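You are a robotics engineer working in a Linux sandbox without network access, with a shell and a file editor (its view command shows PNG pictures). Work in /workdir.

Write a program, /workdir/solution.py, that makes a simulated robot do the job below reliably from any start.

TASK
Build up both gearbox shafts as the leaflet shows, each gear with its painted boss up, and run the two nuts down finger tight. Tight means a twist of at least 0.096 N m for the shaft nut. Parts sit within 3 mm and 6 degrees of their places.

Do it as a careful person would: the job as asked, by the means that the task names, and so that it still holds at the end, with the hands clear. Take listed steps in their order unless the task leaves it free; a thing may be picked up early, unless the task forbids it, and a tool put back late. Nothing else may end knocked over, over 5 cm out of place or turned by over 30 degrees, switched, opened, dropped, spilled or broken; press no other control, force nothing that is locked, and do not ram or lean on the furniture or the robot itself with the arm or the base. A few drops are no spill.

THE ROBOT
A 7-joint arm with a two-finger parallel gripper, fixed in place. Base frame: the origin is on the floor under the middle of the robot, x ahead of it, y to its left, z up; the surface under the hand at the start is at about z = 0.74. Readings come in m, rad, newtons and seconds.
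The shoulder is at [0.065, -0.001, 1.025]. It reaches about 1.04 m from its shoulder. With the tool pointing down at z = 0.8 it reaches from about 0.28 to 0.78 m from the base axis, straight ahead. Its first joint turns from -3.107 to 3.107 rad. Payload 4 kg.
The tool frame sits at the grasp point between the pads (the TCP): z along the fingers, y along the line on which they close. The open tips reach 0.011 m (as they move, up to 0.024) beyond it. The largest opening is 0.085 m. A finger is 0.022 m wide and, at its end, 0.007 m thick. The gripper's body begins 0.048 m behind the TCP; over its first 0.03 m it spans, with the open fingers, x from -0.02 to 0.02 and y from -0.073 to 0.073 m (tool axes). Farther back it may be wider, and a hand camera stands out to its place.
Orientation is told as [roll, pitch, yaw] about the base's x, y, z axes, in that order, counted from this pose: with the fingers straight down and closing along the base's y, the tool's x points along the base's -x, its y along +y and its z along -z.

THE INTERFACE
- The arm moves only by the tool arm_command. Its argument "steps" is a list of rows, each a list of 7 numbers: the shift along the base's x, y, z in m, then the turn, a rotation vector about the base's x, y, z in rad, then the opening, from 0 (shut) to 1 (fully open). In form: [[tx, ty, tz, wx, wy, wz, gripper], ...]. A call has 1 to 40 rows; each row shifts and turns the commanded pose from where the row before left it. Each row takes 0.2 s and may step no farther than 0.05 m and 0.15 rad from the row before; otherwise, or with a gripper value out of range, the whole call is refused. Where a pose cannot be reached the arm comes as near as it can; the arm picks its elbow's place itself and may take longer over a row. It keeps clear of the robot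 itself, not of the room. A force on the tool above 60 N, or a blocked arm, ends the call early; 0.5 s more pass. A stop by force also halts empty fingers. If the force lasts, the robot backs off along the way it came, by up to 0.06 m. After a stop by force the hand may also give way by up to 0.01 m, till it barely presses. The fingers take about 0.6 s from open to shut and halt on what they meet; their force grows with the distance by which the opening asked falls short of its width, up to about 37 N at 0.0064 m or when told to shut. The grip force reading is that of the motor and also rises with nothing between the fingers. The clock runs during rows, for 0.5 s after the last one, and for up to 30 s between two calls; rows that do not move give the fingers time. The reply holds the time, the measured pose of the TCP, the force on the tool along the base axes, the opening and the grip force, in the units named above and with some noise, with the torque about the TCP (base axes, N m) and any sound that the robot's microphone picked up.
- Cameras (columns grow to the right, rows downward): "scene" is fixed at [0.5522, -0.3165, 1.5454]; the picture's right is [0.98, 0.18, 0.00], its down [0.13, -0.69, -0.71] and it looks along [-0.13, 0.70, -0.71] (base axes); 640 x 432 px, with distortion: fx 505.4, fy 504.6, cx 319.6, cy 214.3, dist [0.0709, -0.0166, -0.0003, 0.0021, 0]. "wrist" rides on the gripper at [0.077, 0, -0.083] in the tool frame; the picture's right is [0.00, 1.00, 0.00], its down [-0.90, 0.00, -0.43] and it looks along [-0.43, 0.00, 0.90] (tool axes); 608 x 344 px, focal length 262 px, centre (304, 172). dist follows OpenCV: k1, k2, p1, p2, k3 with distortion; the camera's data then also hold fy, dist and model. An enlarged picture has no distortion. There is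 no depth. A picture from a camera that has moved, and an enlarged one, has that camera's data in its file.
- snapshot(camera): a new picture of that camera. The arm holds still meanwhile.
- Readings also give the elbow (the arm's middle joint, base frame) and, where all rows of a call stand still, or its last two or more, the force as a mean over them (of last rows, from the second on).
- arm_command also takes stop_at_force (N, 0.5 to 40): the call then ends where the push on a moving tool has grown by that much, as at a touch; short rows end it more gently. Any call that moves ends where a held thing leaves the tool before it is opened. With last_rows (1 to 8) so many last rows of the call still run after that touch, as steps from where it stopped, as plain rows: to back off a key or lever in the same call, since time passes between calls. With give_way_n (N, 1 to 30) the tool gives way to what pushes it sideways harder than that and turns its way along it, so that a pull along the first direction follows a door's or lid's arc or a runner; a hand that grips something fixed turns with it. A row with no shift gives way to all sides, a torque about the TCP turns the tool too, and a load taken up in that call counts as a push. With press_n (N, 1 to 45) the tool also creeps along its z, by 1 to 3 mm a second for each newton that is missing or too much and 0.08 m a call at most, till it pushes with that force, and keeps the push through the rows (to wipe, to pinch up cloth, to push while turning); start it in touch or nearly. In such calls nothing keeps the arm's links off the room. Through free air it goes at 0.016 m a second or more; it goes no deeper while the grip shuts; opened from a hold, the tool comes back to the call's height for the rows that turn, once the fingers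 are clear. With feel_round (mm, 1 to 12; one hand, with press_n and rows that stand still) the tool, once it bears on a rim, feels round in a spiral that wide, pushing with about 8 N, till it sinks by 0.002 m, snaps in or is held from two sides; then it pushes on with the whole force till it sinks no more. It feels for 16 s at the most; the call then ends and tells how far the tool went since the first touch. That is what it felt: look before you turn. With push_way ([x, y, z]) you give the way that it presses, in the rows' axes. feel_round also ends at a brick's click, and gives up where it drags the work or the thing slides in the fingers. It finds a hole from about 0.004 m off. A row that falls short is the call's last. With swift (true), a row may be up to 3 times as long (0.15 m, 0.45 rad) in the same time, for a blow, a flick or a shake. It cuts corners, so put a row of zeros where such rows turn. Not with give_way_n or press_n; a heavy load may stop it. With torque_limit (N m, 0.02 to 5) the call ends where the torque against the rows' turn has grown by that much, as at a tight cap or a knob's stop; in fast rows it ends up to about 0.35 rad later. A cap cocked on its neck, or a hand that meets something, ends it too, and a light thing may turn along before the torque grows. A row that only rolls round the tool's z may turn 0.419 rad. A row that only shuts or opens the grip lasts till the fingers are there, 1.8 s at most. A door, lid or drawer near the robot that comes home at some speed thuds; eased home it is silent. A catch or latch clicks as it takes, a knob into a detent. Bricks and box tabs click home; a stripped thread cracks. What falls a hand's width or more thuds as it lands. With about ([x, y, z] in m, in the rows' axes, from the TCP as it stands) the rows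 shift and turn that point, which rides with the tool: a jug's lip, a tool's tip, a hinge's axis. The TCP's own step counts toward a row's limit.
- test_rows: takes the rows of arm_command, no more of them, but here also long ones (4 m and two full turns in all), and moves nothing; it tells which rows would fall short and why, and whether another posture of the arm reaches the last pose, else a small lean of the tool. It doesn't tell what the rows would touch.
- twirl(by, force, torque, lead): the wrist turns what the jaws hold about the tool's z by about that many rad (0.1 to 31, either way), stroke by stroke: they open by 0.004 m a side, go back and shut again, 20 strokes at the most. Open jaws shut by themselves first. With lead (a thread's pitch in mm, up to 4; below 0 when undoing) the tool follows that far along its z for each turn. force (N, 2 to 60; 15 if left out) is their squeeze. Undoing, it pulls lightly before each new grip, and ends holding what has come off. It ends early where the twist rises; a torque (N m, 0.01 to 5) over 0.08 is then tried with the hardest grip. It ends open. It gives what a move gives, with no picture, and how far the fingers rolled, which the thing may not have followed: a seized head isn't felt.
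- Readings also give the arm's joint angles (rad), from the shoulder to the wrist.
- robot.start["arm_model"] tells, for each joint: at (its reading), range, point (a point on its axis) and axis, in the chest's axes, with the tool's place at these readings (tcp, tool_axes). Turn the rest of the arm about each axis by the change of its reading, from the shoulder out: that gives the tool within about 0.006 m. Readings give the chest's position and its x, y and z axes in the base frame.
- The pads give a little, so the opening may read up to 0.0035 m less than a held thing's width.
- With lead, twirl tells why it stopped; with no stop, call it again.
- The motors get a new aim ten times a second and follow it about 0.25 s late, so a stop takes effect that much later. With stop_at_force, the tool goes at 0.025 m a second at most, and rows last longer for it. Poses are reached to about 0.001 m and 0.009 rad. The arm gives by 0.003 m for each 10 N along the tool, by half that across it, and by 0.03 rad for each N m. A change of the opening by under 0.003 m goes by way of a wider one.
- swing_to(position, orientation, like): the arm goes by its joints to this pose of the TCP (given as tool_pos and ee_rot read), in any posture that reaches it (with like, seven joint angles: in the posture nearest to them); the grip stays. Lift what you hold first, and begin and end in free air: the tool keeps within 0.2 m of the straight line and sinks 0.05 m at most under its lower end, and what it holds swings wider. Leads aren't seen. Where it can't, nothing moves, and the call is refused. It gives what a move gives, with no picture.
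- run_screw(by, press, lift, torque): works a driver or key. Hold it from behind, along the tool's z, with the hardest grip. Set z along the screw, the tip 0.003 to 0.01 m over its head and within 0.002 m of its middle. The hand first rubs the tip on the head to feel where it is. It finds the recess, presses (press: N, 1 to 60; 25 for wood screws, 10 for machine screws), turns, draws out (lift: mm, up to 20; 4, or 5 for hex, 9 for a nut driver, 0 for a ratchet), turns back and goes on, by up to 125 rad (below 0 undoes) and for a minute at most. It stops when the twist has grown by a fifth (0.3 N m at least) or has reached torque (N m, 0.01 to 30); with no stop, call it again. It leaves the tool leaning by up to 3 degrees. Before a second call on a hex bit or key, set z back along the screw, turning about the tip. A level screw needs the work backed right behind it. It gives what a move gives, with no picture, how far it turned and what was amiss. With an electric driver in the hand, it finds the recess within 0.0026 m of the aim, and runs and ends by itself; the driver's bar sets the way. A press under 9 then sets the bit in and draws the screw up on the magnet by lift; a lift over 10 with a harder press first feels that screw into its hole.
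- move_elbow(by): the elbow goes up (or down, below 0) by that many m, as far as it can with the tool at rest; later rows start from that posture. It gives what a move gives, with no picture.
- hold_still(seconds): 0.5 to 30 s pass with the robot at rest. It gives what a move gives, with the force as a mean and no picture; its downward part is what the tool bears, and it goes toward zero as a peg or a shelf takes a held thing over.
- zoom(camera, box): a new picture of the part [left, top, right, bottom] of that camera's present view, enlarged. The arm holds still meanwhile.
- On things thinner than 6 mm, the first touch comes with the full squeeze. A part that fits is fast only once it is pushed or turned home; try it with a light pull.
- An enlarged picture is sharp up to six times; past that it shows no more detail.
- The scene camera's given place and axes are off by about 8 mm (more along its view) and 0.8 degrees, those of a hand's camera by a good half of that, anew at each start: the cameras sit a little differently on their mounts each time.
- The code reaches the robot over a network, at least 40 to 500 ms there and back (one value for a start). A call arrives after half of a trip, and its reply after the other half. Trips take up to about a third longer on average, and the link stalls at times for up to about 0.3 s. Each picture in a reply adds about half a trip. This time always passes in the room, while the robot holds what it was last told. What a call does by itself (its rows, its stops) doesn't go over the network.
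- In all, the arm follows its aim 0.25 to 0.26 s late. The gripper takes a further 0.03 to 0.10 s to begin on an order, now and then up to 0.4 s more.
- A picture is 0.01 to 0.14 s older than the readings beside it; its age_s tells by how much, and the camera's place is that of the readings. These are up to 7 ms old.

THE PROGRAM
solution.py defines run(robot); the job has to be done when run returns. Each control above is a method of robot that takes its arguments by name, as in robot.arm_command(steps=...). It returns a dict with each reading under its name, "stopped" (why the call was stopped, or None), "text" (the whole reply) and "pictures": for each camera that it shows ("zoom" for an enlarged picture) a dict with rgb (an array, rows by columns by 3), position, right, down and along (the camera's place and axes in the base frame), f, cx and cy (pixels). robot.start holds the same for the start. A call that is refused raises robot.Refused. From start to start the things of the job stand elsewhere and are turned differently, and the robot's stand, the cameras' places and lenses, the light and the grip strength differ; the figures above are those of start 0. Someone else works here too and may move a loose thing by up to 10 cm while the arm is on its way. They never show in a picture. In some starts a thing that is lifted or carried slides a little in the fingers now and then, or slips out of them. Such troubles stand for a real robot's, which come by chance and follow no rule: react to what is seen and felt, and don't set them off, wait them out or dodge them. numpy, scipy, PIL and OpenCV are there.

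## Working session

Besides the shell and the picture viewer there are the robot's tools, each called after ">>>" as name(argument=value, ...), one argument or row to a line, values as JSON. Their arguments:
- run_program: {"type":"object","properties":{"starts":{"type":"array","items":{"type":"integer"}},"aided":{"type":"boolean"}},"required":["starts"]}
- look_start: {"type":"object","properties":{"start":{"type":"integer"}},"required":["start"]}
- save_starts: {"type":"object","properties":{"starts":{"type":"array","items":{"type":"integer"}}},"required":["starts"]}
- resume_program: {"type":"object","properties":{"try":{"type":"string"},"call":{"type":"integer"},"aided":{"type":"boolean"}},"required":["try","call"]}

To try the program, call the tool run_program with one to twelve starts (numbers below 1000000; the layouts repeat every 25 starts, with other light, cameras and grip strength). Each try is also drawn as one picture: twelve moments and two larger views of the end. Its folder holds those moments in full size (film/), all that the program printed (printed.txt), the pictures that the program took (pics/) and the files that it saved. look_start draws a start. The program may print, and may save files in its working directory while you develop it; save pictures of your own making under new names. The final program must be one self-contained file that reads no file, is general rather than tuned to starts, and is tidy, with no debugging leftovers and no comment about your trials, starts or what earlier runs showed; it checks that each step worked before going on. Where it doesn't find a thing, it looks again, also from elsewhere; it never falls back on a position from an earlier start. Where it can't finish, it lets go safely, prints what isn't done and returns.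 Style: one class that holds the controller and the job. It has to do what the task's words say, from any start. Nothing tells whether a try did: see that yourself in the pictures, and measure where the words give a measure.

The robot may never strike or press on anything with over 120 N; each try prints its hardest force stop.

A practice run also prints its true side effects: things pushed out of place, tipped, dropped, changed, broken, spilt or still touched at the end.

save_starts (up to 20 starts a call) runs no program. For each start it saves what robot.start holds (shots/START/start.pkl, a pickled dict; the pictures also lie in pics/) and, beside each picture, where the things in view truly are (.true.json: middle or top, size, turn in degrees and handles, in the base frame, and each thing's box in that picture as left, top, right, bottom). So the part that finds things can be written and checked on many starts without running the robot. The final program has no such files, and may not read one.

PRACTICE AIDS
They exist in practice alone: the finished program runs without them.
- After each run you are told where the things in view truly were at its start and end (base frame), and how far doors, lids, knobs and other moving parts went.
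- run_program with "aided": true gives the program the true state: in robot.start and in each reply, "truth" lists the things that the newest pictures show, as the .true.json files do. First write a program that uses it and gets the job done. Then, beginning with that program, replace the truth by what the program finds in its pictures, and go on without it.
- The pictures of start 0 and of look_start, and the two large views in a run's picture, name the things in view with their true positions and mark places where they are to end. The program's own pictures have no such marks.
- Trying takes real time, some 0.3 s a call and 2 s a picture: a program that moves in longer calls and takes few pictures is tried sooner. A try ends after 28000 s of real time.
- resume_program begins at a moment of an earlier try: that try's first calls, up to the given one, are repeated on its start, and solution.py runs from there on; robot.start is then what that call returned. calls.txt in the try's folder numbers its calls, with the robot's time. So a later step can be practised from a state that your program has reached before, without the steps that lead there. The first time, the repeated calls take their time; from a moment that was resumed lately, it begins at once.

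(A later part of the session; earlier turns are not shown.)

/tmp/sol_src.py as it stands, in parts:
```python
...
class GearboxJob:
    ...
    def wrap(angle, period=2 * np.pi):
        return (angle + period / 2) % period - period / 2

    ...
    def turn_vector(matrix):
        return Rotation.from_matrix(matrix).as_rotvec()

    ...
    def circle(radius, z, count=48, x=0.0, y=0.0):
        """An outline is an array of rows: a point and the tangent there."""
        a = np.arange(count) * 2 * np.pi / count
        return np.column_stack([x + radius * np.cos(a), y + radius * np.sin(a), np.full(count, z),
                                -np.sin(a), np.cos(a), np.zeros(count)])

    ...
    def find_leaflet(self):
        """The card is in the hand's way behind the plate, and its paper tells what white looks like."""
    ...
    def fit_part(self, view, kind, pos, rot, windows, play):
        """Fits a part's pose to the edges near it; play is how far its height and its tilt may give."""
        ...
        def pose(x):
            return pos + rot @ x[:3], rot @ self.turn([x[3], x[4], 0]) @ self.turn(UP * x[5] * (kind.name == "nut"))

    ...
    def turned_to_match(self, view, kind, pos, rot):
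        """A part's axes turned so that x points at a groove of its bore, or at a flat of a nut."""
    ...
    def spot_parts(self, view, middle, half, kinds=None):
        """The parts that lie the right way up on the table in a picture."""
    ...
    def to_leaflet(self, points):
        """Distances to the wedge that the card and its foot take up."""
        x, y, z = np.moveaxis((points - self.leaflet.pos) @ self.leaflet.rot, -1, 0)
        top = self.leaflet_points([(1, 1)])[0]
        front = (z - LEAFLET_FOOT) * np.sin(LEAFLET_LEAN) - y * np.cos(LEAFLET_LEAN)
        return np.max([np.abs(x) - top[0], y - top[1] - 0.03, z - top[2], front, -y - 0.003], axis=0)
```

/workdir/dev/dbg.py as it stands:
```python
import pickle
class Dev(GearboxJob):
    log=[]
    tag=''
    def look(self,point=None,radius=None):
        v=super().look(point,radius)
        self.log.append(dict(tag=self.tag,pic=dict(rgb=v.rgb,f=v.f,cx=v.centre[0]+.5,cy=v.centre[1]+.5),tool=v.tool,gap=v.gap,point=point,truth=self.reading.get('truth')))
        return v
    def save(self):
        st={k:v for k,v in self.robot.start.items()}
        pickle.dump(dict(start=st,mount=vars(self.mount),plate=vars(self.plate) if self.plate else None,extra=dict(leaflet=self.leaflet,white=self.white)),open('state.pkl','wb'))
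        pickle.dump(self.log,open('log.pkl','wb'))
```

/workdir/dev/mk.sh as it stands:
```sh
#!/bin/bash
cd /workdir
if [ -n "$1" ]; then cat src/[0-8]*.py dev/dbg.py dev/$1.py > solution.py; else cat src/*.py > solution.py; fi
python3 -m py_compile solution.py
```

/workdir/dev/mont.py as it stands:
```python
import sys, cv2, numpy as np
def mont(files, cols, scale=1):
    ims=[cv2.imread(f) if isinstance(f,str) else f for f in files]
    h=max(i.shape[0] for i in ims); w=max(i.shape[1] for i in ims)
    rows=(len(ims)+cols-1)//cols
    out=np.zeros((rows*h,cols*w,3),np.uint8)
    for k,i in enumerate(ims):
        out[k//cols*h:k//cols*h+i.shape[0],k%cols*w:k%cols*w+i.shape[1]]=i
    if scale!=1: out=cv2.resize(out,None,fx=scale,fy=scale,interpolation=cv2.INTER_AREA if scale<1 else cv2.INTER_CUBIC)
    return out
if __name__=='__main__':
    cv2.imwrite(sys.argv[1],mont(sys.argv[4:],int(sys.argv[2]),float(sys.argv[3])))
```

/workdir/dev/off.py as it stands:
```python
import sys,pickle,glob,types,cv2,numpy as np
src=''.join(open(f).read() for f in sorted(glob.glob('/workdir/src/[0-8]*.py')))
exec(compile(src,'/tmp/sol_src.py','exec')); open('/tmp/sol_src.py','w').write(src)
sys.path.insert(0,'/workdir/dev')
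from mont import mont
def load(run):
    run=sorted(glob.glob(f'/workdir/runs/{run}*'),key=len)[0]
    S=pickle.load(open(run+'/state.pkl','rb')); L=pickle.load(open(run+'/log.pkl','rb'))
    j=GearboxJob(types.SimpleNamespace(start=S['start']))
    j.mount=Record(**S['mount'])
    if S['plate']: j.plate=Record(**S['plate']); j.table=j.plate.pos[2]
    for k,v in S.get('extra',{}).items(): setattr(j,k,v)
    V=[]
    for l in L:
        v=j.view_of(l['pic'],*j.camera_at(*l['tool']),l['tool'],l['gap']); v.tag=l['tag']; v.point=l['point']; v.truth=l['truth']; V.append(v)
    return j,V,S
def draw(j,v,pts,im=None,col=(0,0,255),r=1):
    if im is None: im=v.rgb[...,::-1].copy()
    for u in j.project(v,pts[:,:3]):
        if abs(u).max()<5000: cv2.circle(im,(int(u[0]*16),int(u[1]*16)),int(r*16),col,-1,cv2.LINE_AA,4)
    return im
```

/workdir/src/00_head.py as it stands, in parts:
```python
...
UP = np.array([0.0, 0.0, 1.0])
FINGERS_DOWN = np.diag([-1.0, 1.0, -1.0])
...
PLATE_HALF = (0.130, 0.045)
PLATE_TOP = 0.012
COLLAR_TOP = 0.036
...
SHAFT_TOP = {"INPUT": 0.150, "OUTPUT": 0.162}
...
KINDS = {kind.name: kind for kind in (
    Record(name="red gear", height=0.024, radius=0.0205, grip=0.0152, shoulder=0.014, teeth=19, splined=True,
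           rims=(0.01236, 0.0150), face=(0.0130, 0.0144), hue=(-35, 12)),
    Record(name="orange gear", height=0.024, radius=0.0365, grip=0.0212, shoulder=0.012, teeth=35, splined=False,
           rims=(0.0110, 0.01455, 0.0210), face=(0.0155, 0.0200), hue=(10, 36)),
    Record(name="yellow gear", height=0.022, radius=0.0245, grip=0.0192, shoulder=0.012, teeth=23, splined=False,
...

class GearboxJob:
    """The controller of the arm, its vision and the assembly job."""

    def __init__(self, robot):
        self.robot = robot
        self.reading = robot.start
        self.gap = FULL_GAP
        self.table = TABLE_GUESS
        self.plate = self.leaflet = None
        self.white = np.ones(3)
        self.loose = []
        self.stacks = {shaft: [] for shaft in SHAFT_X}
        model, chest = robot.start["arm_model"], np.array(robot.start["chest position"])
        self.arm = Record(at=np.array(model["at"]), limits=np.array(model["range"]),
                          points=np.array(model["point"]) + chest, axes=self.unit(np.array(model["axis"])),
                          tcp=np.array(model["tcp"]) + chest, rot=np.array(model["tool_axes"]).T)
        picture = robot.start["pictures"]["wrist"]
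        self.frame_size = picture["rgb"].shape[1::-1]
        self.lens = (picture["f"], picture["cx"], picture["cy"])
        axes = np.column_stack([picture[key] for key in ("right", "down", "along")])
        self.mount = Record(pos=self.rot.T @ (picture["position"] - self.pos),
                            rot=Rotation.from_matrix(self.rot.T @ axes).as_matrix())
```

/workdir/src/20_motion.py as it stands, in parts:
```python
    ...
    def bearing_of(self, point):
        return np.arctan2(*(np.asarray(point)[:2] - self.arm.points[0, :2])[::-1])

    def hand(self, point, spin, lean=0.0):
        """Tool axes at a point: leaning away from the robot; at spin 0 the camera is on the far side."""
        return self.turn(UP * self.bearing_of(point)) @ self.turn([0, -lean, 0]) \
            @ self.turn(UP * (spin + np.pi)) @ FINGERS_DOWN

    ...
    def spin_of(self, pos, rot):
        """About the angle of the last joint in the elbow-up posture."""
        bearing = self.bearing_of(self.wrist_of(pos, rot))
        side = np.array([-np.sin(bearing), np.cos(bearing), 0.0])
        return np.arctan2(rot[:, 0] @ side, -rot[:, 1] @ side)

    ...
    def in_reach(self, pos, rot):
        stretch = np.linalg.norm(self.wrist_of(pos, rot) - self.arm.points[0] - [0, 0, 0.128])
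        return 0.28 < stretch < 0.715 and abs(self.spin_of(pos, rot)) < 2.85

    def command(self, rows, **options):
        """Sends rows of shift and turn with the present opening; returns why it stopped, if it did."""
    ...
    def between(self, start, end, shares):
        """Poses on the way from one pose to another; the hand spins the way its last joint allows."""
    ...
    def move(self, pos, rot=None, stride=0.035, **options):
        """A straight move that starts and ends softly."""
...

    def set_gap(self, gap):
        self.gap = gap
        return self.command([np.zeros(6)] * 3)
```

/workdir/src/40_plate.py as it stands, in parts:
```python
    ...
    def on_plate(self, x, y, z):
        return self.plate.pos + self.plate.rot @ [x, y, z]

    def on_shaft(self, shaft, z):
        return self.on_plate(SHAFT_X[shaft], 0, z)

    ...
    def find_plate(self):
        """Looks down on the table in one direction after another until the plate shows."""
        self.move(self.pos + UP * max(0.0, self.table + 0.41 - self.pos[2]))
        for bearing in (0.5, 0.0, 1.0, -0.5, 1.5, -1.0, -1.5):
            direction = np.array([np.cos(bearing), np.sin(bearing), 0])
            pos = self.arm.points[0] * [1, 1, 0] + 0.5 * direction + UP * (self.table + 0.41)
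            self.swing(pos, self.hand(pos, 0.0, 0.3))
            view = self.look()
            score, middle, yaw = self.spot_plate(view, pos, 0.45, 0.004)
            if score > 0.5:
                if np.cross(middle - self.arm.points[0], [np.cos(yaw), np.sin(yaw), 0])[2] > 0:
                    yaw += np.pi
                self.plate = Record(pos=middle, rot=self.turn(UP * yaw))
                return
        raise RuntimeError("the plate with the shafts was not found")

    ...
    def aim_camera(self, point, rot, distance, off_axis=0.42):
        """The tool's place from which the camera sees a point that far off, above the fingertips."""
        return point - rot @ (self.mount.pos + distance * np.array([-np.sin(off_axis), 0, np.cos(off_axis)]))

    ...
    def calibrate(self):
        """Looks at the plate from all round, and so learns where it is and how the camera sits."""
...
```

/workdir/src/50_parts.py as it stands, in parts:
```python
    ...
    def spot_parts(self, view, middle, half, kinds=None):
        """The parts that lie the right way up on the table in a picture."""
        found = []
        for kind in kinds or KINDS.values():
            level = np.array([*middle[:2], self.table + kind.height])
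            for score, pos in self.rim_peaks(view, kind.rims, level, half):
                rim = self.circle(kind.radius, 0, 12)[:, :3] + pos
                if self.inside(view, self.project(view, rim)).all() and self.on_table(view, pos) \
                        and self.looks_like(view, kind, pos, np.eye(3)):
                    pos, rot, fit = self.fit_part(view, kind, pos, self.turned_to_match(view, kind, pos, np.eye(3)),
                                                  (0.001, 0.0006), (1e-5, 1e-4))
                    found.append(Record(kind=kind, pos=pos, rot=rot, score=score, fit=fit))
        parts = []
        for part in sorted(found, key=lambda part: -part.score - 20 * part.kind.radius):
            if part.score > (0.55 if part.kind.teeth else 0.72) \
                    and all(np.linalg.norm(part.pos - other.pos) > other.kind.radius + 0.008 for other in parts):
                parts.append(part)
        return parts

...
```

```bash
cd /workdir && python3 - <<'E'
s=open('src/00_head.py').read()
s=s.replace('''

class GearboxJob:''','''
# The leaflet's steps, in its order.
STEPS = (("red gear", "INPUT"), ("orange gear", "OUTPUT"), ("sleeve", "INPUT"), ("sleeve", "OUTPUT"),
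         ("yellow gear", "INPUT"), ("green gear", "OUTPUT"), ("thrust ring", "OUTPUT"),
         ("blue gear", "INPUT"), ("purple gear", "OUTPUT"), ("bearing", "INPUT"), ("bearing", "OUTPUT"),
         ("nut", "INPUT"), ("nut", "OUTPUT"))


class Setback(Exception):
    """A step did not work out."""


class GearboxJob:''')
s=s.replace('''        self.loose = []
''','''        self.loose, self.held, self.shapes = [], None, {}
''')
open('src/00_head.py','w').write(s)
for f in ('40_plate','45_leaflet'):
    s=open(f'src/{f}.py').read().replace('RuntimeError','Setback'); open(f'src/{f}.py','w').write(s)
s=open('src/20_motion.py').read()
s=s.replace('''    def set_gap(self, gap):''','''    def settle(self, pos, rot):
        """Trims the pose until the readings agree with it."""
        for _ in range(4):
            turn = self.turn_vector(rot @ self.rot.T)
            if np.linalg.norm(pos - self.pos) < 0.0003 and np.linalg.norm(turn) < 0.005:
                return
            self.move(pos, rot)

    def set_gap(self, gap):''')
open('src/20_motion.py','w').write(s)
E
cat > src/60_room.py <<'E'
    # ------------------------------------------------------------------ keeping clear

    @staticmethod
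    def fingertip(gap):
        """How far the pads reach beyond the TCP; they swing on links as they close."""
        return np.sqrt(0.0572 ** 2 - (gap / 2 - 0.0049) ** 2) - 0.0325

    def hand_shape(self, gap):
        """Points on the skin of the hand, in the tool's axes."""
        gap = round(gap, 3)
        if gap not in self.shapes:
            pad, tip, points = gap / 2, self.fingertip(gap), []
            for low, high, spacing in (((-0.011, pad, tip - 0.02), (0.011, pad + 0.0075, tip), 0.004),
                                       ((-0.014, pad, tip - 0.038), (0.014, pad + 0.018, tip - 0.018), 0.007),
                                       ((-0.02, pad + 0.002, -0.048), (0.02, pad + 0.031, tip - 0.036), 0.008),
                                       ((-0.02, 0, -0.078), (0.02, 0.073, -0.048), 0.007),
                                       ((0.06, 0, -0.115), (0.10, 0.018, -0.07), 0.01),
                                       ((-0.065, 0, -0.125), (-0.035, 0.018, -0.08), 0.01),
                                       ((0.03, 0, -0.165), (0.078, 0.048, -0.13), 0.016)):
                box = np.stack(np.meshgrid(*[np.linspace(a, b, round((b - a) / spacing) + 1)
                                             for a, b in zip(low, high)]), axis=-1).reshape(-1, 3)
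                box = box[(np.isclose(box, low) | np.isclose(box, high)).any(1)]
                points += [box, box * [1, -1, 1]]
            points += [self.circle(0.04 if z > -0.11 else 0.048, z, 24)[:, :3] for z in np.arange(-0.078, -0.33, -0.015)]
            points += [self.circle(0.03, -0.078, 24)[:, :3]]
            self.shapes[gap] = np.vstack(points)
        return self.shapes[gap]

    def posts(self, without=None):
        """What stands on the table, as upright cylinders: x, y, radius, top."""
        rows = [(*self.on_plate(x, y, 0)[:2], 0.009, self.table + 0.022)
                for x in (-0.115, 0.115) for y in (-0.028, 0.028)]
        for shaft, top in SHAFT_TOP.items():
            rows += [(*self.on_shaft(shaft, 0)[:2], radius, self.table + height)
                     for radius, height in ((0.023, COLLAR_TOP), (0.010, top - 0.030), (0.0075, top))]
        for part in self.loose + sum(self.stacks.values(), []):
            kind = part.kind
            if part is not without:
                rows.append((*part.pos[:2], kind.grip if kind.teeth else kind.radius, part.pos[2]))
                rows.append((*part.pos[:2], kind.radius, part.pos[2] - kind.height + kind.shoulder))
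        return np.array(rows)

    def clearance(self, pos, rot, gap, posts, load=None):
        """The least distance of the hand, and of points that it carries, to what stands on the table."""
        points = self.hand_shape(gap) if load is None else np.vstack([self.hand_shape(gap), load])
        points = points @ rot.T + pos
        least = min(self.to_leaflet(points).min() - 0.012, 0.05)
        points = points[points[:, 2] < posts[:, 3].max() + 0.05]
        if len(points):
            posts = posts[np.linalg.norm(posts[:, :2] - pos[:2], axis=1) < 0.3]
            beside = np.linalg.norm(points[:, None, :2] - posts[:, :2], axis=2) - posts[:, 2]
            plate = np.abs((points - self.plate.pos) @ self.plate.rot) - [*PLATE_HALF, PLATE_TOP]
            least = min(least, np.maximum(beside, points[:, 2:] - posts[:, 3]).min(initial=1), plate.max(1).min())
        return least

    def load(self):
        """Points round the underside of the held part, in the tool's axes."""
        if self.held is None:
            return None
        kind = self.held.kind
        rings = np.vstack([self.circle(share * kind.radius, -kind.height, 20)[:, :3] for share in (0.3, 0.65, 1)])
        return rings @ self.held.rot.T + self.held.pos

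    def raised(self, pos, rot, level):
        """A pose lifted to a level, and drawn in or pushed out as far as the arm needs for that."""
        outward = self.turn(UP * self.bearing_of(pos))[:, 0]
        places = (pos + UP * max(0.0, level - pos[2]) + outward * shift
                  for shift in sorted(np.arange(-0.2, 0.1, 0.01), key=abs))
        return next((place for place in places if self.in_reach(place, rot)), pos), rot

    def travel(self, pos, rot):
        """Goes to a pose by the lowest way that keeps the hand and its load clear of everything."""
        posts, load, start, end = self.posts(), self.load(), (self.pos, self.rot), (pos, rot)
        gap = self.reading["finger_gap"]
        wanted = min(0.015, *(self.clearance(*pose, gap, posts, load) - 0.001 for pose in (start, end)))
        for level in self.table + np.arange(0.0, 0.42, 0.04):
            stops = [start] + [self.raised(*pose, level) for pose in (start, end) if pose[0][2] < level - 0.005] + [end]
            way = (pose for a, b in zip(stops, stops[1:]) for pose in self.between(a, b, np.linspace(0, 1, 3 + int(
                np.linalg.norm(b[0] - a[0]) / 0.015 + abs(self.spin_of(*b) - self.spin_of(*a)) / 0.15))))
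            if all(self.clearance(*pose, gap, posts, load) > wanted for pose in way):
                break
        else:
            raise Setback("there is no free way for the hand")
        for stop in stops[1:]:
            stopped = self.move(*stop)
            if stopped:
                raise Setback(f"a move ended early: {stopped}")

    def go_and_look(self, point, distance, radius, spin=0.0, lean=0.0):
        """Takes a picture of a point from a place that is in reach and clear, near the given spin and lean."""
        posts = self.posts()
        for more in np.arange(0, 0.2, 0.03):
            for tilt in lean + np.arange(0, 1.0, 0.05):
                rot = self.hand(point, spin, tilt)
                pos = self.aim_camera(point, rot, distance + more, 0.3)
                if self.in_reach(pos, rot) and self.clearance(pos, rot, self.gap, posts, self.load()) > 0.015:
                    self.travel(pos, rot)
                    return self.look(point, radius)
        raise Setback("there is no place to look from")

E
cat > src/70_pick.py <<'E'
    # ------------------------------------------------------------------ fetching a part

    def still_loose(self, kind):
        built = sum(part.kind is kind for stack in self.stacks.values() for part in stack)
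        return sum(name == kind.name for name, _ in STEPS) - built

    def note_parts(self, view, middle, half):
        """Brings the list of loose parts up to date with a picture; returns those that it shows."""
        seen = self.spot_parts(view, middle, half, [kind for kind in KINDS.values() if self.still_loose(kind)])
        older = [old for old in self.loose
                 if all(np.linalg.norm(old.pos - new.pos) > 0.8 * new.kind.radius for new in seen)]
        for kind in KINDS.values():
            fresh = [part for part in seen if part.kind is kind]
            same = [part for part in older if part.kind is kind]
            if fresh and same and len(fresh) + len(same) > self.still_loose(kind):
                moved = min(same, key=lambda old: min(np.linalg.norm(old.pos - new.pos) for new in fresh))
                older = [part for part in older if part is not moved]
        self.loose = older + seen
        return seen

    def survey(self, wanted, spin=0.0):
        """Looks over the table, patch by patch, until all the wanted kinds of part have shown."""
        for x, y in ((-0.33, 0.1), (-0.33, -0.11), (0, -0.14), (0, 0.12), (0.33, 0.14), (0.33, -0.1)):
            if all(sum(part.kind is kind for part in self.loose) >= self.still_loose(kind) for kind in wanted):
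                return
            middle = self.on_plate(x, y, 0.01)
            self.note_parts(self.go_and_look(middle, 0.40, 0.16, spin), middle, 0.33)

    def grip_pose(self, part, yaw, lean):
        """The tool's pose with the pads round a part, leaning about the line on which they close."""
        kind = part.kind
        rot = self.turn(UP * yaw) @ self.turn([0, lean, 0]) @ FINGERS_DOWN
        low_side = -np.sign(rot[2, 0])
        across = 0.007 * min(1.0, abs(lean) / 0.35)
        height = max(kind.shoulder, kind.height - 0.012) + 0.002 + (0.011 - across) * abs(np.sin(lean))
        return part.pos + UP * (height - kind.height) - rot @ [low_side * across, 0, self.fingertip(2 * kind.grip)], rot

    def plan_grip(self, part):
        """The most upright grip on a part that is in reach and has room: yaw, lean and the opening before it."""
        posts, width, best = self.posts(without=part), 2 * part.kind.grip, (-np.inf, None)
        yaws = np.arange(24) * np.pi / 12
        if part.kind.name == "nut":
            yaws = self.turn_vector(part.rot)[2] + np.pi / 2 + np.arange(6) * np.pi / 3
        for lean in sorted(np.arange(-8, 9) * 0.1, key=abs):
            if best[0] > 0.01 - 0.02 * abs(lean):
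                break
            for yaw in yaws:
                pos, rot = self.grip_pose(part, yaw, lean)
                if self.in_reach(pos, rot) and self.in_reach(pos + UP * 0.05, rot):
                    for gap in (width + 0.014, width + 0.008):
                        room = self.clearance(pos, rot, gap, posts)
                        merit = min(room, 0.01) - 0.02 * abs(lean) - 0.0005 * abs(self.spin_of(pos, rot)) \
                            - 0.3 * (width + 0.014 - gap)
                        if room > 0.002 and merit > best[0]:
                            best = (merit, (yaw, lean, gap))
        if best[1] is None:
            raise Setback(f"the {part.kind.name} cannot be reached")
        return best[1]

    def locate(self, kind, near):
        """Looks down on a part of this kind, the one nearest to a point, wherever it lies by now."""
        for spin in (0.0, 0.0, 1.5, -1.5):
            if not any(part.kind is kind for part in self.loose):
                self.survey([kind], spin)
            for part in sorted((part for part in self.loose if part.kind is kind),
                               key=lambda part: np.linalg.norm(part.pos - near)):
                seen = self.note_parts(self.go_and_look(part.pos, 0.31, 0.13, spin), part.pos, 0.2)
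                seen = [new for new in seen if new.kind is kind]
                if seen:
                    return min(seen, key=lambda new: np.linalg.norm(new.pos - part.pos))
                self.loose = [other for other in self.loose if other is not part]
        raise Setback(f"the {kind.name} was not found")

    def pick(self, part):
        kind = part.kind
        yaw, lean, gap = self.plan_grip(part)
        self.gap = gap
        pos, rot = self.grip_pose(part, yaw, lean)
        self.travel(pos + UP * 0.05, rot)
        seen = self.spot_parts(self.look(part.pos, kind.radius + 0.016), part.pos, kind.radius + 0.012, [kind])
        if not seen or np.linalg.norm(seen[0].pos - part.pos) > 0.004:
            raise Setback(f"the {kind.name} is no longer where it was")
        part.pos, part.rot = seen[0].pos, seen[0].rot
        if kind.name == "nut":
            yaw += self.wrap(self.turn_vector(part.rot)[2] + np.pi / 2 - yaw, np.pi / 3)
        pos, rot = self.grip_pose(part, yaw, lean)
        self.move(pos + UP * 0.022, rot)
        self.settle(pos + UP * 0.022, rot)
        if self.move(pos, rot, stop_at_force=4):
            self.move(pos + UP * 0.05, rot)
            raise Setback(f"the fingers met something beside the {kind.name}")
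        self.settle(pos, rot)
        self.set_gap(2 * kind.grip - 0.010)
        self.loose = [other for other in self.loose if other is not part]
        self.held = Record(kind=kind, pos=self.rot.T @ (part.pos - self.pos) * [1, 0, 1], rot=self.rot.T @ part.rot)
        print('pick', kind.name, np.round([yaw, lean, gap], 3), (self.pos - pos).round(4), self.reading['finger_gap'], self.reading['finger_force'], self.reading.get('mean force'), self.held.pos.round(4))
        self.move(pos + UP * 0.05, rot)

    def measure_held(self):
        held = self.held
        pos, rot = self.pos + self.rot @ held.pos, self.rot @ held.rot
        view = self.look(pos, held.kind.grip + 0.008)
        for play in ((0.02, 0.3), (0.0003, 0.005)):
            p, r, fit = self.fit_part(view, held.kind, pos, rot, (0.0015, 0.001, 0.0006), play)
            r = self.turned_to_match(view, held.kind, p, r)
            print('  held', play, (1000 * rot.T @ (p - pos)).round(2), np.degrees(self.turn_vector(rot.T @ r)).round(1), round(fit, 2))
        held.pos, held.rot = self.rot.T @ (p - self.pos), self.rot.T @ r

E
cat > src/80_fit.py <<'E'
    # ------------------------------------------------------------------ putting a part on its shaft

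    def seat_of(self, shaft):
        return COLLAR_TOP + sum(part.kind.height for part in self.stacks[shaft])

    def holding_at(self, point, yaw):
        """The tool's pose that holds the part upright with the middle of its underside at a point."""
        rot = self.turn(UP * yaw) @ self.held.rot.T
        return point + UP * self.held.kind.height - rot @ self.held.pos, rot

    def plan_fit(self, shaft):
        """The turn in which the hand takes the part farthest down a shaft, and the height that it gets to."""
        kind, posts, seat, options = self.held.kind, self.posts(), self.seat_of(shaft), []
        for yaw in self.turn_vector(self.plate.rot)[2] + np.arange(0, 2 * np.pi, np.pi / (3 if kind.splined else 6)):
            if self.in_reach(*self.holding_at(self.on_shaft(shaft, SHAFT_TOP[shaft] + 0.02), yaw)):
                for height in np.arange(seat, SHAFT_TOP[shaft], 0.002):
                    pos, rot = self.holding_at(self.on_shaft(shaft, height), yaw)
                    if self.in_reach(pos, rot) and self.clearance(pos, rot, 2 * kind.grip + 0.006, posts) > 0.0015:
                        options.append((height + 0.001 * abs(self.spin_of(pos, rot)), yaw, height))
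                        break
        if not options:
            raise Setback(f"the hand cannot bring the {kind.name} to its shaft")
        return min(options)[1:]

    def slide_on(self, shaft):
        kind, top = self.held.kind, SHAFT_TOP[shaft]
        yaw, lowest = self.plan_fit(shaft)
        self.travel(*self.holding_at(self.on_shaft(shaft, top + 0.02), yaw))
        self.measure_held()
        self.settle(*self.holding_at(self.on_shaft(shaft, top + 0.003), yaw))
        self.command([np.zeros(6)] * 4)
        f0 = np.array(self.reading['mean force'])
        print('  lowest', round(lowest, 4), 'seat', round(self.seat_of(shaft), 4), f0)
        for height in (top - 0.012, top - 0.024, top - 0.036, top - 0.05, lowest):
            height = max(height, lowest)
            goal = self.holding_at(self.on_shaft(shaft, height), yaw)
            stopped = self.move(*goal, stop_at_force=6)
            self.command([np.zeros(6)] * 3)
            print('   down', round(height, 4), bool(stopped), (1000 * (self.pos - goal[0])).round(1), np.degrees(self.turn_vector(self.rot @ goal[1].T)).round(1), (self.reading['mean force'] - f0).round(1), self.reading['wrist_torque'])
            if stopped or height == lowest:
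                break
        self.look(self.pos + self.rot @ self.held.pos, 0.04)
        self.set_gap(2 * kind.grip + 0.010)
        print('   released', self.reading['text'].splitlines()[-1])
        self.held = None
        self.stacks[shaft].append(Record(kind=kind, pos=self.on_shaft(shaft, self.seat_of(shaft) + kind.height)))
        self.move(self.pos + UP * (self.table + top + 0.045 - self.pos[2]))
        self.look(self.stacks[shaft][-1].pos, 0.04)

E
cat > dev/e7.py <<'E'
def run(robot):
    j=Dev(robot)
    try:
        j.tag='find'; j.find_plate()
        j.tag='cal'; j.calibrate()
        j.tag='leaf'; j.find_leaflet()
        j.tag='scan'; j.survey(KINDS.values())
        print(len(j.loose))
        for name,shaft in STEPS[:11]:
            j.tag=name
            j.pick(j.locate(KINDS[name],j.on_shaft(shaft,0)))
            j.slide_on(shaft)
    finally:
        j.save()
E
dev/mk.sh e7; cd dev; cat > t4.py <<'E'
from off import *
import glob,os,time
np.set_printoptions(suppress=True,linewidth=200)
for r in sorted(glob.glob('/workdir/runs/007_*')):
    j,V,S=load(os.path.basename(r))
    for v in V:
        if v.tag=='scan': j.note_parts(v,v.point,0.33)
    t=time.time(); out=[]
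    for name,shaft in STEPS:
        p=min((p for p in j.loose if p.kind.name==name),key=lambda p:np.linalg.norm(p.pos-j.on_shaft(shaft,0)))
        try:
            yaw,lean,gap=j.plan_grip(p); pos,rot=j.grip_pose(p,yaw,lean)
            room=j.clearance(pos,rot,gap,j.posts(p))
            j.held=Record(kind=p.kind,pos=rot.T@(p.pos-pos),rot=rot.T@p.rot); j.loose=[q for q in j.loose if q is not p]
            y,h=j.plan_fit(shaft)
            out.append(f"{name[:3]} l{lean:.1f} r{room*1000:.0f} d{(h-j.seat_of(shaft))*1000:.0f}")
        except Setback as e: out.append(str(e))
        j.stacks[shaft].append(Record(kind=p.kind,pos=j.on_shaft(shaft,j.seat_of(shaft)+p.kind.height)))
    print(r[-8:],round(time.time()-t,1),' | '.join(out))
E
python3 t4.py
```

```text
start105 1.3 red l0.0 r28 d28 | ora l0.0 r50 d44 | sle l0.0 r15 d14 | sle l0.0 r34 d26 | yel l0.1 r30 d0 | gre l0.4 r50 d0 | thr l0.0 r27 d0 | blu l0.0 r48 d0 | pur l0.0 r24 d0 | bea l0.0 r10 d0 | bea l0.0 r50 d0 | nut l0.0 r28 d0 | nut l0.0 r50 d0
start111 1.2 red l0.0 r42 d28 | ora l0.0 r50 d44 | sle l0.0 r14 d14 | sle l0.0 r27 d26 | yel l0.0 r50 d0 | gre l0.6 r50 d0 | thr l0.4 r50 d0 | blu l0.0 r19 d0 | pur l0.0 r34 d0 | bea l0.0 r12 d0 | bea l0.0 r50 d0 | nut l0.0 r18 d0 | nut l0.0 r50 d0Traceback (most recent call last):
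  File "/workdir/dev/t4.py", line 10, in <module>
    p=min((p for p in j.loose if p.kind.name==name),key=lambda p:np.linalg.norm(p.pos-j.on_shaft(shaft,0)))
ValueError: min() iterable argument is empty
```

```bash
cd /workdir && sed -i 's/rim = self.circle(kind.radius, 0, 12)\[:, :3\] + pos/rim = self.circle(max(kind.radius, 0.028), 0, 12)[:, :3] + pos/' src/50_parts.py && sed -i 's/self.look(part.pos, kind.radius + 0.016)/self.look(part.pos, kind.radius + 0.022)/' src/70_pick.py && dev/mk.sh e7 && cd dev && python3 t4.py
```

```text
start105 1.4 red l0.0 r28 d28 | ora l0.0 r50 d44 | sle l0.0 r15 d14 | sle l0.0 r32 d26 | yel l0.1 r30 d0 | gre l0.4 r50 d0 | thr l0.0 r27 d0 | blu l0.0 r48 d0 | pur l0.0 r24 d0 | bea l0.0 r10 d0 | bea l0.0 r50 d0 | nut l0.0 r28 d0 | nut l0.0 r50 d0
start111 1.2 red l0.0 r42 d28 | ora l0.0 r50 d44 | sle l0.0 r14 d14 | sle l0.0 r27 d26 | yel l0.0 r50 d0 | gre l0.6 r50 d0 | thr l0.4 r50 d0 | blu l0.0 r19 d0 | pur l0.0 r34 d0 | bea l0.0 r12 d0 | bea l0.0 r50 d0 | nut l0.0 r18 d0 | nut l0.0 r50 d0
start131 1.4 red l0.0 r37 d28 | ora l0.0 r50 d44 | sle l0.0 r15 d14 | sle l0.0 r39 d26 | yel l0.0 r22 d0 | gre l0.0 r50 d4 | thr l0.4 r50 d0 | blu l0.0 r16 d0 | pur l0.0 r10 d0 | bea l0.0 r50 d0 | bea l0.2 r50 d0 | nut l0.0 r46 d0 | nut l0.0 r50 d0
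_start27 1.2 red l0.0 r36 d28 | ora l0.0 r50 d44 | sle l0.0 r50 d14 | sle l0.0 r50 d26 | yel l0.5 r50 d0 | gre l0.0 r30 d4 | thr l0.0 r10 d0 | blu l0.0 r39 d0 | pur l0.0 r28 d0 | bea l0.1 r14 d0 | bea l0.0 r40 d0 | nut l0.0 r11 d0 | nut l0.0 r50 d0
_start33 1.5 red l0.0 r50 d28 | ora l0.1 r45 d44 | sle l0.0 r31 d14 | sle l0.0 r40 d26 | yel l0.0 r28 d0 | gre l0.0 r24 d4 | thr l0.0 r19 d0 | blu l0.0 r18 d0 | pur l0.1 r26 d0 | bea l0.0 r43 d0 | bea l0.2 r38 d0 | nut l0.0 r13 d0 | nut l0.0 r29 d0
_start53 1.2 red l0.0 r50 d28 | ora l0.0 r23 d44 | sle l0.0 r39 d14 | sle l0.0 r32 d26 | yel l0.0 r31 d0 | gre l0.2 r42 d2 | thr l0.2 r50 d0 | blu l0.0 r50 d0 | pur l0.0 r50 d0 | bea l0.0 r17 d0 | bea l0.0 r50 d0 | nut l0.0 r10 d0 | nut l0.0 r50 d0
_start59 1.4 red l0.0 r48 d28 | ora l0.3 r50 d42 | sle l0.0 r12 d14 | sle l0.0 r14 d26 | yel l0.0 r15 d0 | gre l0.3 r50 d2 | thr l0.0 r28 d0 | blu l0.0 r20 d0 | pur l0.0 r50 d0 | bea l0.0 r32 d0 | bea l0.0 r50 d0 | nut l0.0 r12 d0 | nut l0.0 r10 d0
7_start7 1.4 red l0.0 r13 d28 | ora l0.0 r31 d44 | sle l0.0 r27 d14 | sle l0.0 r31 d26 | yel l0.0 r16 d0 | gre l0.0 r50 d4 | thr l0.0 r24 d0 | blu l0.0 r50 d0 | pur l0.2 r50 d0 | bea l0.0 r24 d0 | bea l0.3 r50 d0 | nut l0.0 r23 d0 | nut l0.0 r50 d0
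_start79 1.4 red l0.0 r20 d28 | ora l0.0 r31 d44 | sle l0.0 r21 d14 | sle l0.0 r16 d26 | yel l0.0 r40 d0 | gre l0.2 r10 d2 | thr l0.0 r50 d0 | blu l0.0 r45 d0 | pur l0.0 r18 d0 | bea l0.0 r28 d0 | bea l0.0 r50 d0 | nut l0.0 r33 d0 | nut l0.0 r50 d0
_start85 1.4 red l0.2 r23 d26 | ora l0.0 r41 d44 | sle l0.0 r50 d14 | sle l0.0 r19 d26 | yel l0.0 r46 d0 | gre l0.0 r41 d4 | thr l0.0 r39 d0 | blu l0.0 r18 d0 | pur l0.0 r23 d0 | bea l0.0 r28 d0 | bea l0.0 r50 d0 | nut l0.0 r20 d0 | nut l0.0 r37 d0
```

>>> run_program(
  starts=[3],
  aided=true,
)

```text
start 3: the program ran to its end; ended at 607 s after 446 calls; force stops 0; side effects: none; picture: runs/009_start3/film.png
truly, at the start (base frame, m): red marked gear middle [0.462, -0.028, 0.752], turned 45.0 degrees; black spacer sleeve middle [0.69, 0.227, 0.748], turned -21.0 degrees; yellow marked gear middle [0.615, 0.229, 0.751], turned -112.0 degrees; blue marked gear middle [0.453, 0.242, 0.751], turned -177.0 degrees; sealed bearing middle [0.559, 0.309, 0.746], turned 179.0 degrees; orange marked gear middle [0.663, -0.242, 0.752], turned -98.0 degrees; black spacer sleeve middle [0.483, 0.125, 0.748], turned -6.0 degrees; green marked gear middle [0.764, -0.308, 0.752], turned 86.0 degrees; bronze thrust ring middle [0.709, -0.411, 0.745], turned 130.0 degrees; purple marked gear middle [0.474, -0.414, 0.751], turned 169.0 degrees; sealed bearing middle [0.546, -0.236, 0.746], turned -154.0 degrees; shaft nut middle [0.381, 0.153, 0.747], turned -12.0 degrees; shaft nut middle [0.717, -0.093, 0.747], turned 152.0 degrees
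truly, at the end (base frame, m): red marked gear middle [0.615, 0.025, 0.788], turned 30.0 degrees; yellow marked gear middle [0.615, 0.025, 0.827], turned -113.0 degrees; blue marked gear middle [0.615, 0.025, 0.849], turned 151.0 degrees; sealed bearing middle [0.616, -0.107, 0.878], turned 150.0 degrees; orange marked gear middle [0.615, -0.107, 0.788], turned -97.0 degrees; black spacer sleeve middle [0.615, 0.025, 0.808], turned -1.0 degrees; green marked gear middle [0.615, -0.107, 0.828], turned 89.0 degrees; bronze thrust ring middle [0.615, -0.106, 0.845], turned 164.0 degrees; purple marked gear middle [0.615, -0.107, 0.861], turned -149.0 degrees; sealed bearing middle [0.544, -0.241, 0.746], turned -158.0 degrees; shaft nut middle [0.381, 0.153, 0.747], turned -12.0 degrees; shaft nut middle [0.717, -0.093, 0.747], turned 152.0 degrees; leaflet middle [0.889, 0.128, 0.873], turned -86.0 degrees
0.01]
   down 0.126 False [0.2 0.2 0.6] [-0.1 -0.  -0.1] [-0.1  0.  -0. ] [-0.01, -0.02, -0.03]
   down 0.114 False [-0.4 -0.5 -1.2] [ 0.3 -0.1 -0. ] [-1.2  0.3 -0.2] [0.05, 0.05, -0.03]
   down 0.1 False [-0.6  0.   0.5] [-0.1 -0.2 -0.1] [-2.6  0.8  0.1] [0.03, 0.02, -0.02]
   down 0.098 False [-0.4 -0.2  0.1] [-0.   0.2  0.1] [-4.9  1.4  1.4] [0.03, 0.03, -0.09]
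   released chest axes: [[1.0, 0.0, 0.0], [0.0, 1.0, 0.0], [0.0, 0.0, 1.0]]
pick purple gear [2.356 0.    0.056] [-0.0006  0.0005  0.    ] 0.0422 34.7 [-0.4, 0.46, 0.38] [ 0.0009 -0.      0.0143]
  held (0.02, 0.3) [ 0.24 -0.01  0.81] [-0.4 -0.6 -0.1] 0.95
  held (0.0003, 0.005) [-0.24  0.34  0.04] [-0.  -0.  -0.4] 0.95
  lowest 0.11 seat 0.11 [-0.25  0.03 -2.68]
   down 0.15 False [ 0.5 -0.9  0.7] [ 0.1 -0.   0. ] [ 0.3  0.4 -0. ] [-0.01, 0.0, 0.01]
   down 0.138 False [-0.3  1.2 -0.9] [ 0.1 -0.   0. ] [-0.1 -0.2  0.1] [0.0, 0.0, 0.01]
   down 0.126 False [-0.4 -0.1 -0.2] [0.1 0.1 0.1] [-1.9  0.5  0.1] [0.02, 0.06, -0.01]
   down 0.112 False [-0.4  0.1  0.9] [-0.2  0.  -0. ] [-4.3  1.   2.2] [0.03, 0.12, 0.0]
   down 0.11 False [-0.6 -0.2  0.4] [ 0.2 -0.2  0. ] [-5.9  1.5  3.1] [0.01, 0.07, 0.02]
   released chest axes: [[1.0, 0.0, 0.0], [0.0, 1.0, 0.0], [0.0, 0.0, 1.0]]
pick bearing [2.618 0.    0.056] [0.     0.0006 0.    ] 0.0421 33.3 [0.1, -0.11, 0.0] [0.0002 0.     0.0124]
  held (0.02, 0.3) [ 0.3  -0.88  1.08] [ 2.7 -1.1  0. ] 0.13
  held (0.0003, 0.005) [-0.27 -0.46  0.04] [ 0.  0. -0.] 0.12
  lowest 0.12 seat 0.12 [ 0.28  0.02 -0.09]
   down 0.138 False [0.3 0.  1.3] [ 0.2 -0.2  0.1] [-0.3  0.  -0.1] [0.0, 0.01, -0.01]
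   down 0.126 False [-0.1  0.3  0. ] [-0.1  0.3 -0. ] [-0.4 -0.2 -0.1] [0.0, -0.02, -0.01]
   down 0.12 False [ 0.2  0.5 -0.1] [ 0.2 -0.2 -0. ] [-0.4 -0.2 -0.2] [0.0, 0.02, 0.09]
   released chest axes: [[1.0, 0.0, 0.0], [0.0, 1.0, 0.0], [0.0, 0.0, 1.0]]
pick bearing [3.665 0.    0.056] [-0.0002  0.0011  0.0002] 0.042 33.7 [0.31, -0.07, 0.28] [-0.0003  0.      0.0126]
  held (0.02, 0.3) [-0.85 -0.33 -0.09] [-0.5  0.6  0. ] 0.98
  held (0.0003, 0.005) [-0.68 -0.24  0.14] [-0.1  0.1  0. ] 0.97
  lowest 0.132 seat 0.132 [-0.13 -0.03 -0.73]
   down 0.15 False [0.8 0.8 0.3] [-0.1  0.3  0.2] [ 0.  -0.2 -0.2] [-0.04, 0.02, 0.0]
   down 0.138 False [-0.8 -0.6  0.3] [ 0.2 -0.  -0.3] [ 0.5  0.6 -0.4] [-0.01, 0.01, 0.02]
   down 0.132 False [0.3 0.2 0.3] [-0.2 -0.1  0.3] [-0.3 -0.3  1.4] [-0.01, 0.03, -0.01]
   released chest axes: [[1.0, 0.0, 0.0], [0.0, 1.0, 0.0], [0.0, 0.0, 1.0]]
```

```bash
cd /workdir && grep -v released runs/009_start3/printed.txt | head -75
```

```text
13
pick red gear [3.142 0.    0.044] [-0.0006 -0.0006 -0.0003] 0.0289 32.7 [-0.11, 0.18, 0.13] [ 0.0007 -0.      0.0154]
  held (0.02, 0.3) [0.01 0.14 0.59] [ 0.1 -0.3 10.6] 0.98
  held (0.0003, 0.005) [-0.4   0.04  0.07] [-0.   0.  11.3] 0.98
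  lowest 0.066 seat 0.036 [ 0.07 -0.21 -1.38]
   down 0.138 False [-0.3 -0.1 -0.4] [-0.1  0.1 -0.1] [-0.  -0.1  0.2] [-0.01, -0.04, 0.02]
   down 0.126 False [-0.2 -0.1  0.7] [-0.1  0.1 -0.1] [0.  0.1 0. ] [-0.01, -0.01, 0.01]
   down 0.114 False [-0.6  0.6 -0.1] [0.  0.3 0.4] [-2.8  0.8  2.7] [0.05, 0.12, 0.08]
   down 0.1 True [-0.1  0.4 13.7] [0.2 0.  0.3] [ 0.8 -0.4  1.2] [-0.03, -0.02, 0.01]
pick orange gear [2.88  0.    0.056] [ 0.0005 -0.0002 -0.0002] 0.0414 33.5 [-0.05, -0.34, 0.1] [-0.0005 -0.      0.0121]
  held (0.02, 0.3) [0.16 0.03 0.49] [ 0.4 -0.1 -0. ] 0.98
  held (0.0003, 0.005) [-0.19  0.16  0.09] [ 0.  0. -0.] 0.99
  lowest 0.08 seat 0.036 [-0.04 -0.13 -4.17]
   down 0.15 False [ 0.4 -0.8  0.6] [-0.1 -0.  -0. ] [-0.1  0.  -0.1] [0.01, 0.01, 0.04]
   down 0.138 False [-0.6  1.1 -0.4] [-0.1 -0.1  0.4] [0.3 0.1 0.1] [0.01, -0.02, 0.02]
   down 0.126 False [ 0.2 -0.  -0.3] [ 0.4  0.3 -0.1] [-2.1  1.3  0.5] [0.04, 0.08, -0.01]
   down 0.112 True [-0.3 -0.   1.5] [-0.1 -0.1 -0. ] [-0.4  0.8 -1.4] [-0.02, -0.06, 0.0]
pick sleeve [3.403 0.    0.042] [-0.0002 -0.0001  0.0003] 0.0276 33.0 [0.1, 0.01, -0.01] [ 0.0002 -0.      0.0142]
  held (0.02, 0.3) [-0.71 -0.06 -0.44] [-0.5  1.   0. ] 0.95
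  held (0.0003, 0.005) [-0.37  0.02  0.02] [-0.  0.  0.] 0.97
  lowest 0.074 seat 0.06 [ 0.01 -0.1  -0.34]
   down 0.138 False [-1.7  0.1 -0.9] [0.  0.2 0.1] [-0.   0.3  0. ] [-0.02, -0.01, 0.01]
   down 0.126 False [ 0.3 -0.1  1.9] [0.  0.2 0.1] [-0.  -0.3  0.1] [0.03, -0.01, 0.04]
   down 0.114 False [-0.2 -0.1 -0.9] [-0.2 -0.2  0.1] [-2.5  0.3 -0.5] [0.01, 0.1, 0.03]
   down 0.1 False [-0.1 -0.3  1. ] [-0.2  0.1  0.1] [-5.9 -0.4  1.7] [0.03, 0.12, 0.0]
   down 0.074 False [-0.2 -0.1 -0.4] [-0.   0.   0.1] [-5.1  1.4  1.1] [0.0, 0.07, -0.01]
pick sleeve [3.403 0.    0.042] [-0.0002 -0.0006  0.0004] 0.0273 31.9 [-0.02, -0.08, 0.17] [ 0.0002 -0.      0.0143]
  held (0.02, 0.3) [-0.26  0.1  -0.53] [-0.3  1.1  0. ] 0.87
  held (0.0003, 0.005) [0.15 0.18 0.02] [-0.  0.  0.] 0.9
  lowest 0.086 seat 0.06 [ 0.    0.11 -0.23]
   down 0.15 False [-0.7 -0.7  1.8] [ 0.1 -0.1  0.3] [0. 0. 0.] [-0.02, -0.03, -0.02]
   down 0.138 False [ 1.3  0.3 -0.4] [-0.2  0.3 -0.2] [-0.2 -0.3  0. ] [0.01, 0.03, 0.0]
   down 0.126 False [-0.2  0.2 -0.6] [ 0.1 -0.2 -0.2] [-0.  -0.3 -0.1] [0.0, 0.01, 0.02]
   down 0.112 False [-0.2 -0.3 -0.3] [ 0.3 -0.   0.3] [-1.8  1.  -0.4] [0.04, 0.03, -0.02]
   down 0.086 False [ 0.3  0.5 -0.7] [-0.1  0.4 -0.3] [-2.6 -1.   0.5] [0.02, 0.06, 0.0]
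pick yellow gear [3.403 0.    0.052] [ 0.0003  0.0003 -0.0001] 0.0375 32.8 [0.06, -0.33, 0.1] [-0.0005  0.      0.0147]
  held (0.02, 0.3) [-0.65  0.04 -0.07] [-0.1 -0.1  0. ] 0.94
  held (0.0003, 0.005) [-0.61  0.07 -0.02] [-0. -0.  0.] 0.94
  lowest 0.076 seat 0.076 [ 0.08  0.04 -1.79]
   down 0.138 False [-0.1  0.7  0.3] [ 0.1 -0.3  0. ] [-0.2 -0.1  0.1] [-0.01, -0.02, -0.02]
   down 0.126 False [-1.1 -0.4  0.3] [ 0.1 -0.3  0. ] [ 0.   0.1 -0.2] [0.01, 0.0, 0.01]
   down 0.114 False [ 0.  -0.8  0.4] [ 0.3  0.6 -0. ] [-1.8  1.6  1.6] [0.06, 0.09, -0.01]
   down 0.1 False [-0.8 -0.5 -0.8] [-0.1 -0.2  0. ] [-1.2  0.6 -0.5] [0.01, 0.02, 0.02]
   down 0.076 False [-0.6 -0.2  0.8] [-0.3  0.  -0. ] [-4.9 -0.8  1.7] [-0.01, 0.09, -0.01]
pick green gear [2.618 0.2   0.056] [ 0.0008 -0.0007 -0.0009] 0.0419 35.8 [-0.16, 0.02, -0.02] [-0.0031 -0.      0.0128]
  held (0.02, 0.3) [ 0.34 -0.25  1.05] [-0.4 -0.3 -2.1] 0.97
  held (0.0003, 0.005) [0.2  0.01 0.46] [ 0.  0. -2.] 0.98
  lowest 0.08 seat 0.076 [ 0.24  0.41 -3.38]
   down 0.15 False [-0.8 -0.8 -0.7] [-0.2 -0.2 -0.3] [ 0.1 -0.3  0. ] [-0.02, 0.0, 0.05]
   down 0.138 False [ 0.8  0.4 -0.3] [ 0.3  0.2 -0.2] [-0.4 -0.2 -0.1] [0.01, 0.03, 0.01]
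   down 0.126 False [-0.1  0.8 -1.1] [-0.4  0.   0.3] [-2.2 -2.  -0.4] [-0.04, 0.07, -0.03]
   down 0.112 True [ 0.2  0.2 11.2] [-0.1 -0.   0.1] [-1.7 -1.3 -0.2] [-0.05, 0.09, -0.05]
pick thrust ring [2.618 0.2   0.054] [-0.0002 -0.0006 -0.0005] 0.0391 33.1 [-0.03, 0.04, 0.06] [-0.0027 -0.      0.0157]
  held (0.02, 0.3) [-0.94  0.65 -1.19] [ 1.1  1.8 -0. ] 0.96
  held (0.0003, 0.005) [-0.39  0.34  0.04] [0. 0. 0.] 0.98
  lowest 0.1 seat 0.1 [-0.07  0.02 -0.87]
   down 0.15 False [-1.  -0.5 -0.8] [ 0.4 -0.1  0.1] [ 0.  -0.2  0.1] [-0.02, -0.02, -0.02]
   down 0.138 False [-1.   1.   0.6] [-0.1 -0.1 -0.4] [0.2 0.1 0.4] [0.0, -0.03, -0.01]
   down 0.126 False [ 0.  -0.3  0. ] [-0.1 -0.   0.1] [-1.3  0.7  0.4] [0.0, 0.05, 0.01]
   down 0.112 False [0.4 0.4 0.2] [0.3 0.2 0.2] [ 0.1 -0.4 -0. ] [0.01, 0.03, -0.02]
   down 0.1 False [0.7 0.8 0.2] [-0.1 -0.1 -0.4] [ 0.6 -0.   1.2] [0.03, -0.01, 0.0]
pick blue gear [3.665 0.    0.056] [0.     0.0003 0.0001] 0.0421 35.7 [0.15, 0.01, 0.13] [-0.0002  0.      0.0144]
  held (0.02, 0.3) [-0.05  0.11  0.38] [ 0.1 -0.4 -0.6] 0.95
  held (0.0003, 0.005) [-0.3  0.   0. ] [ 0.  -0.  -0.9] 0.96
  lowest 0.098 seat 0.098 [ 0.16  0.06 -2.92]
   down 0.138 False [-0.7 -0.1  0.2] [-0.1 -0.  -0.1] [-0.1  0.   0.2] [-0.02, 0.0, 0.01]
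   down 0.126 False [0.2 0.2 0.6] [-0.1 -0.  -0.1] [-0.1  0.  -0. ] [-0.01, -0.02, -0.03]
   down 0.114 False [-0.4 -0.5 -1.2] [ 0.3 -0.1 -0. ] [-1.2  0.3 -0.2] [0.05, 0.05, -0.03]
   down 0.1 False [-0.6  0.   0.5] [-0.1 -0.2 -0.1] [-2.6  0.8  0.1] [0.03, 0.02, -0.02]
   down 0.098 False [-0.4 -0.2  0.1] [-0.   0.2  0.1] [-4.9  1.4  1.4] [0.03, 0.03, -0.09]
pick purple gear [2.356 0.    0.056] [-0.0006  0.0005  0.    ] 0.0422 34.7 [-0.4, 0.46, 0.38] [ 0.0009 -0.      0.0143]
  held (0.02, 0.3) [ 0.24 -0.01  0.81] [-0.4 -0.6 -0.1] 0.95
  held (0.0003, 0.005) [-0.24  0.34  0.04] [-0.  -0.  -0.4] 0.95
  lowest 0.11 seat 0.11 [-0.25  0.03 -2.68]
   down 0.15 False [ 0.5 -0.9  0.7] [ 0.1 -0.   0. ] [ 0.3  0.4 -0. ] [-0.01, 0.0, 0.01]
```

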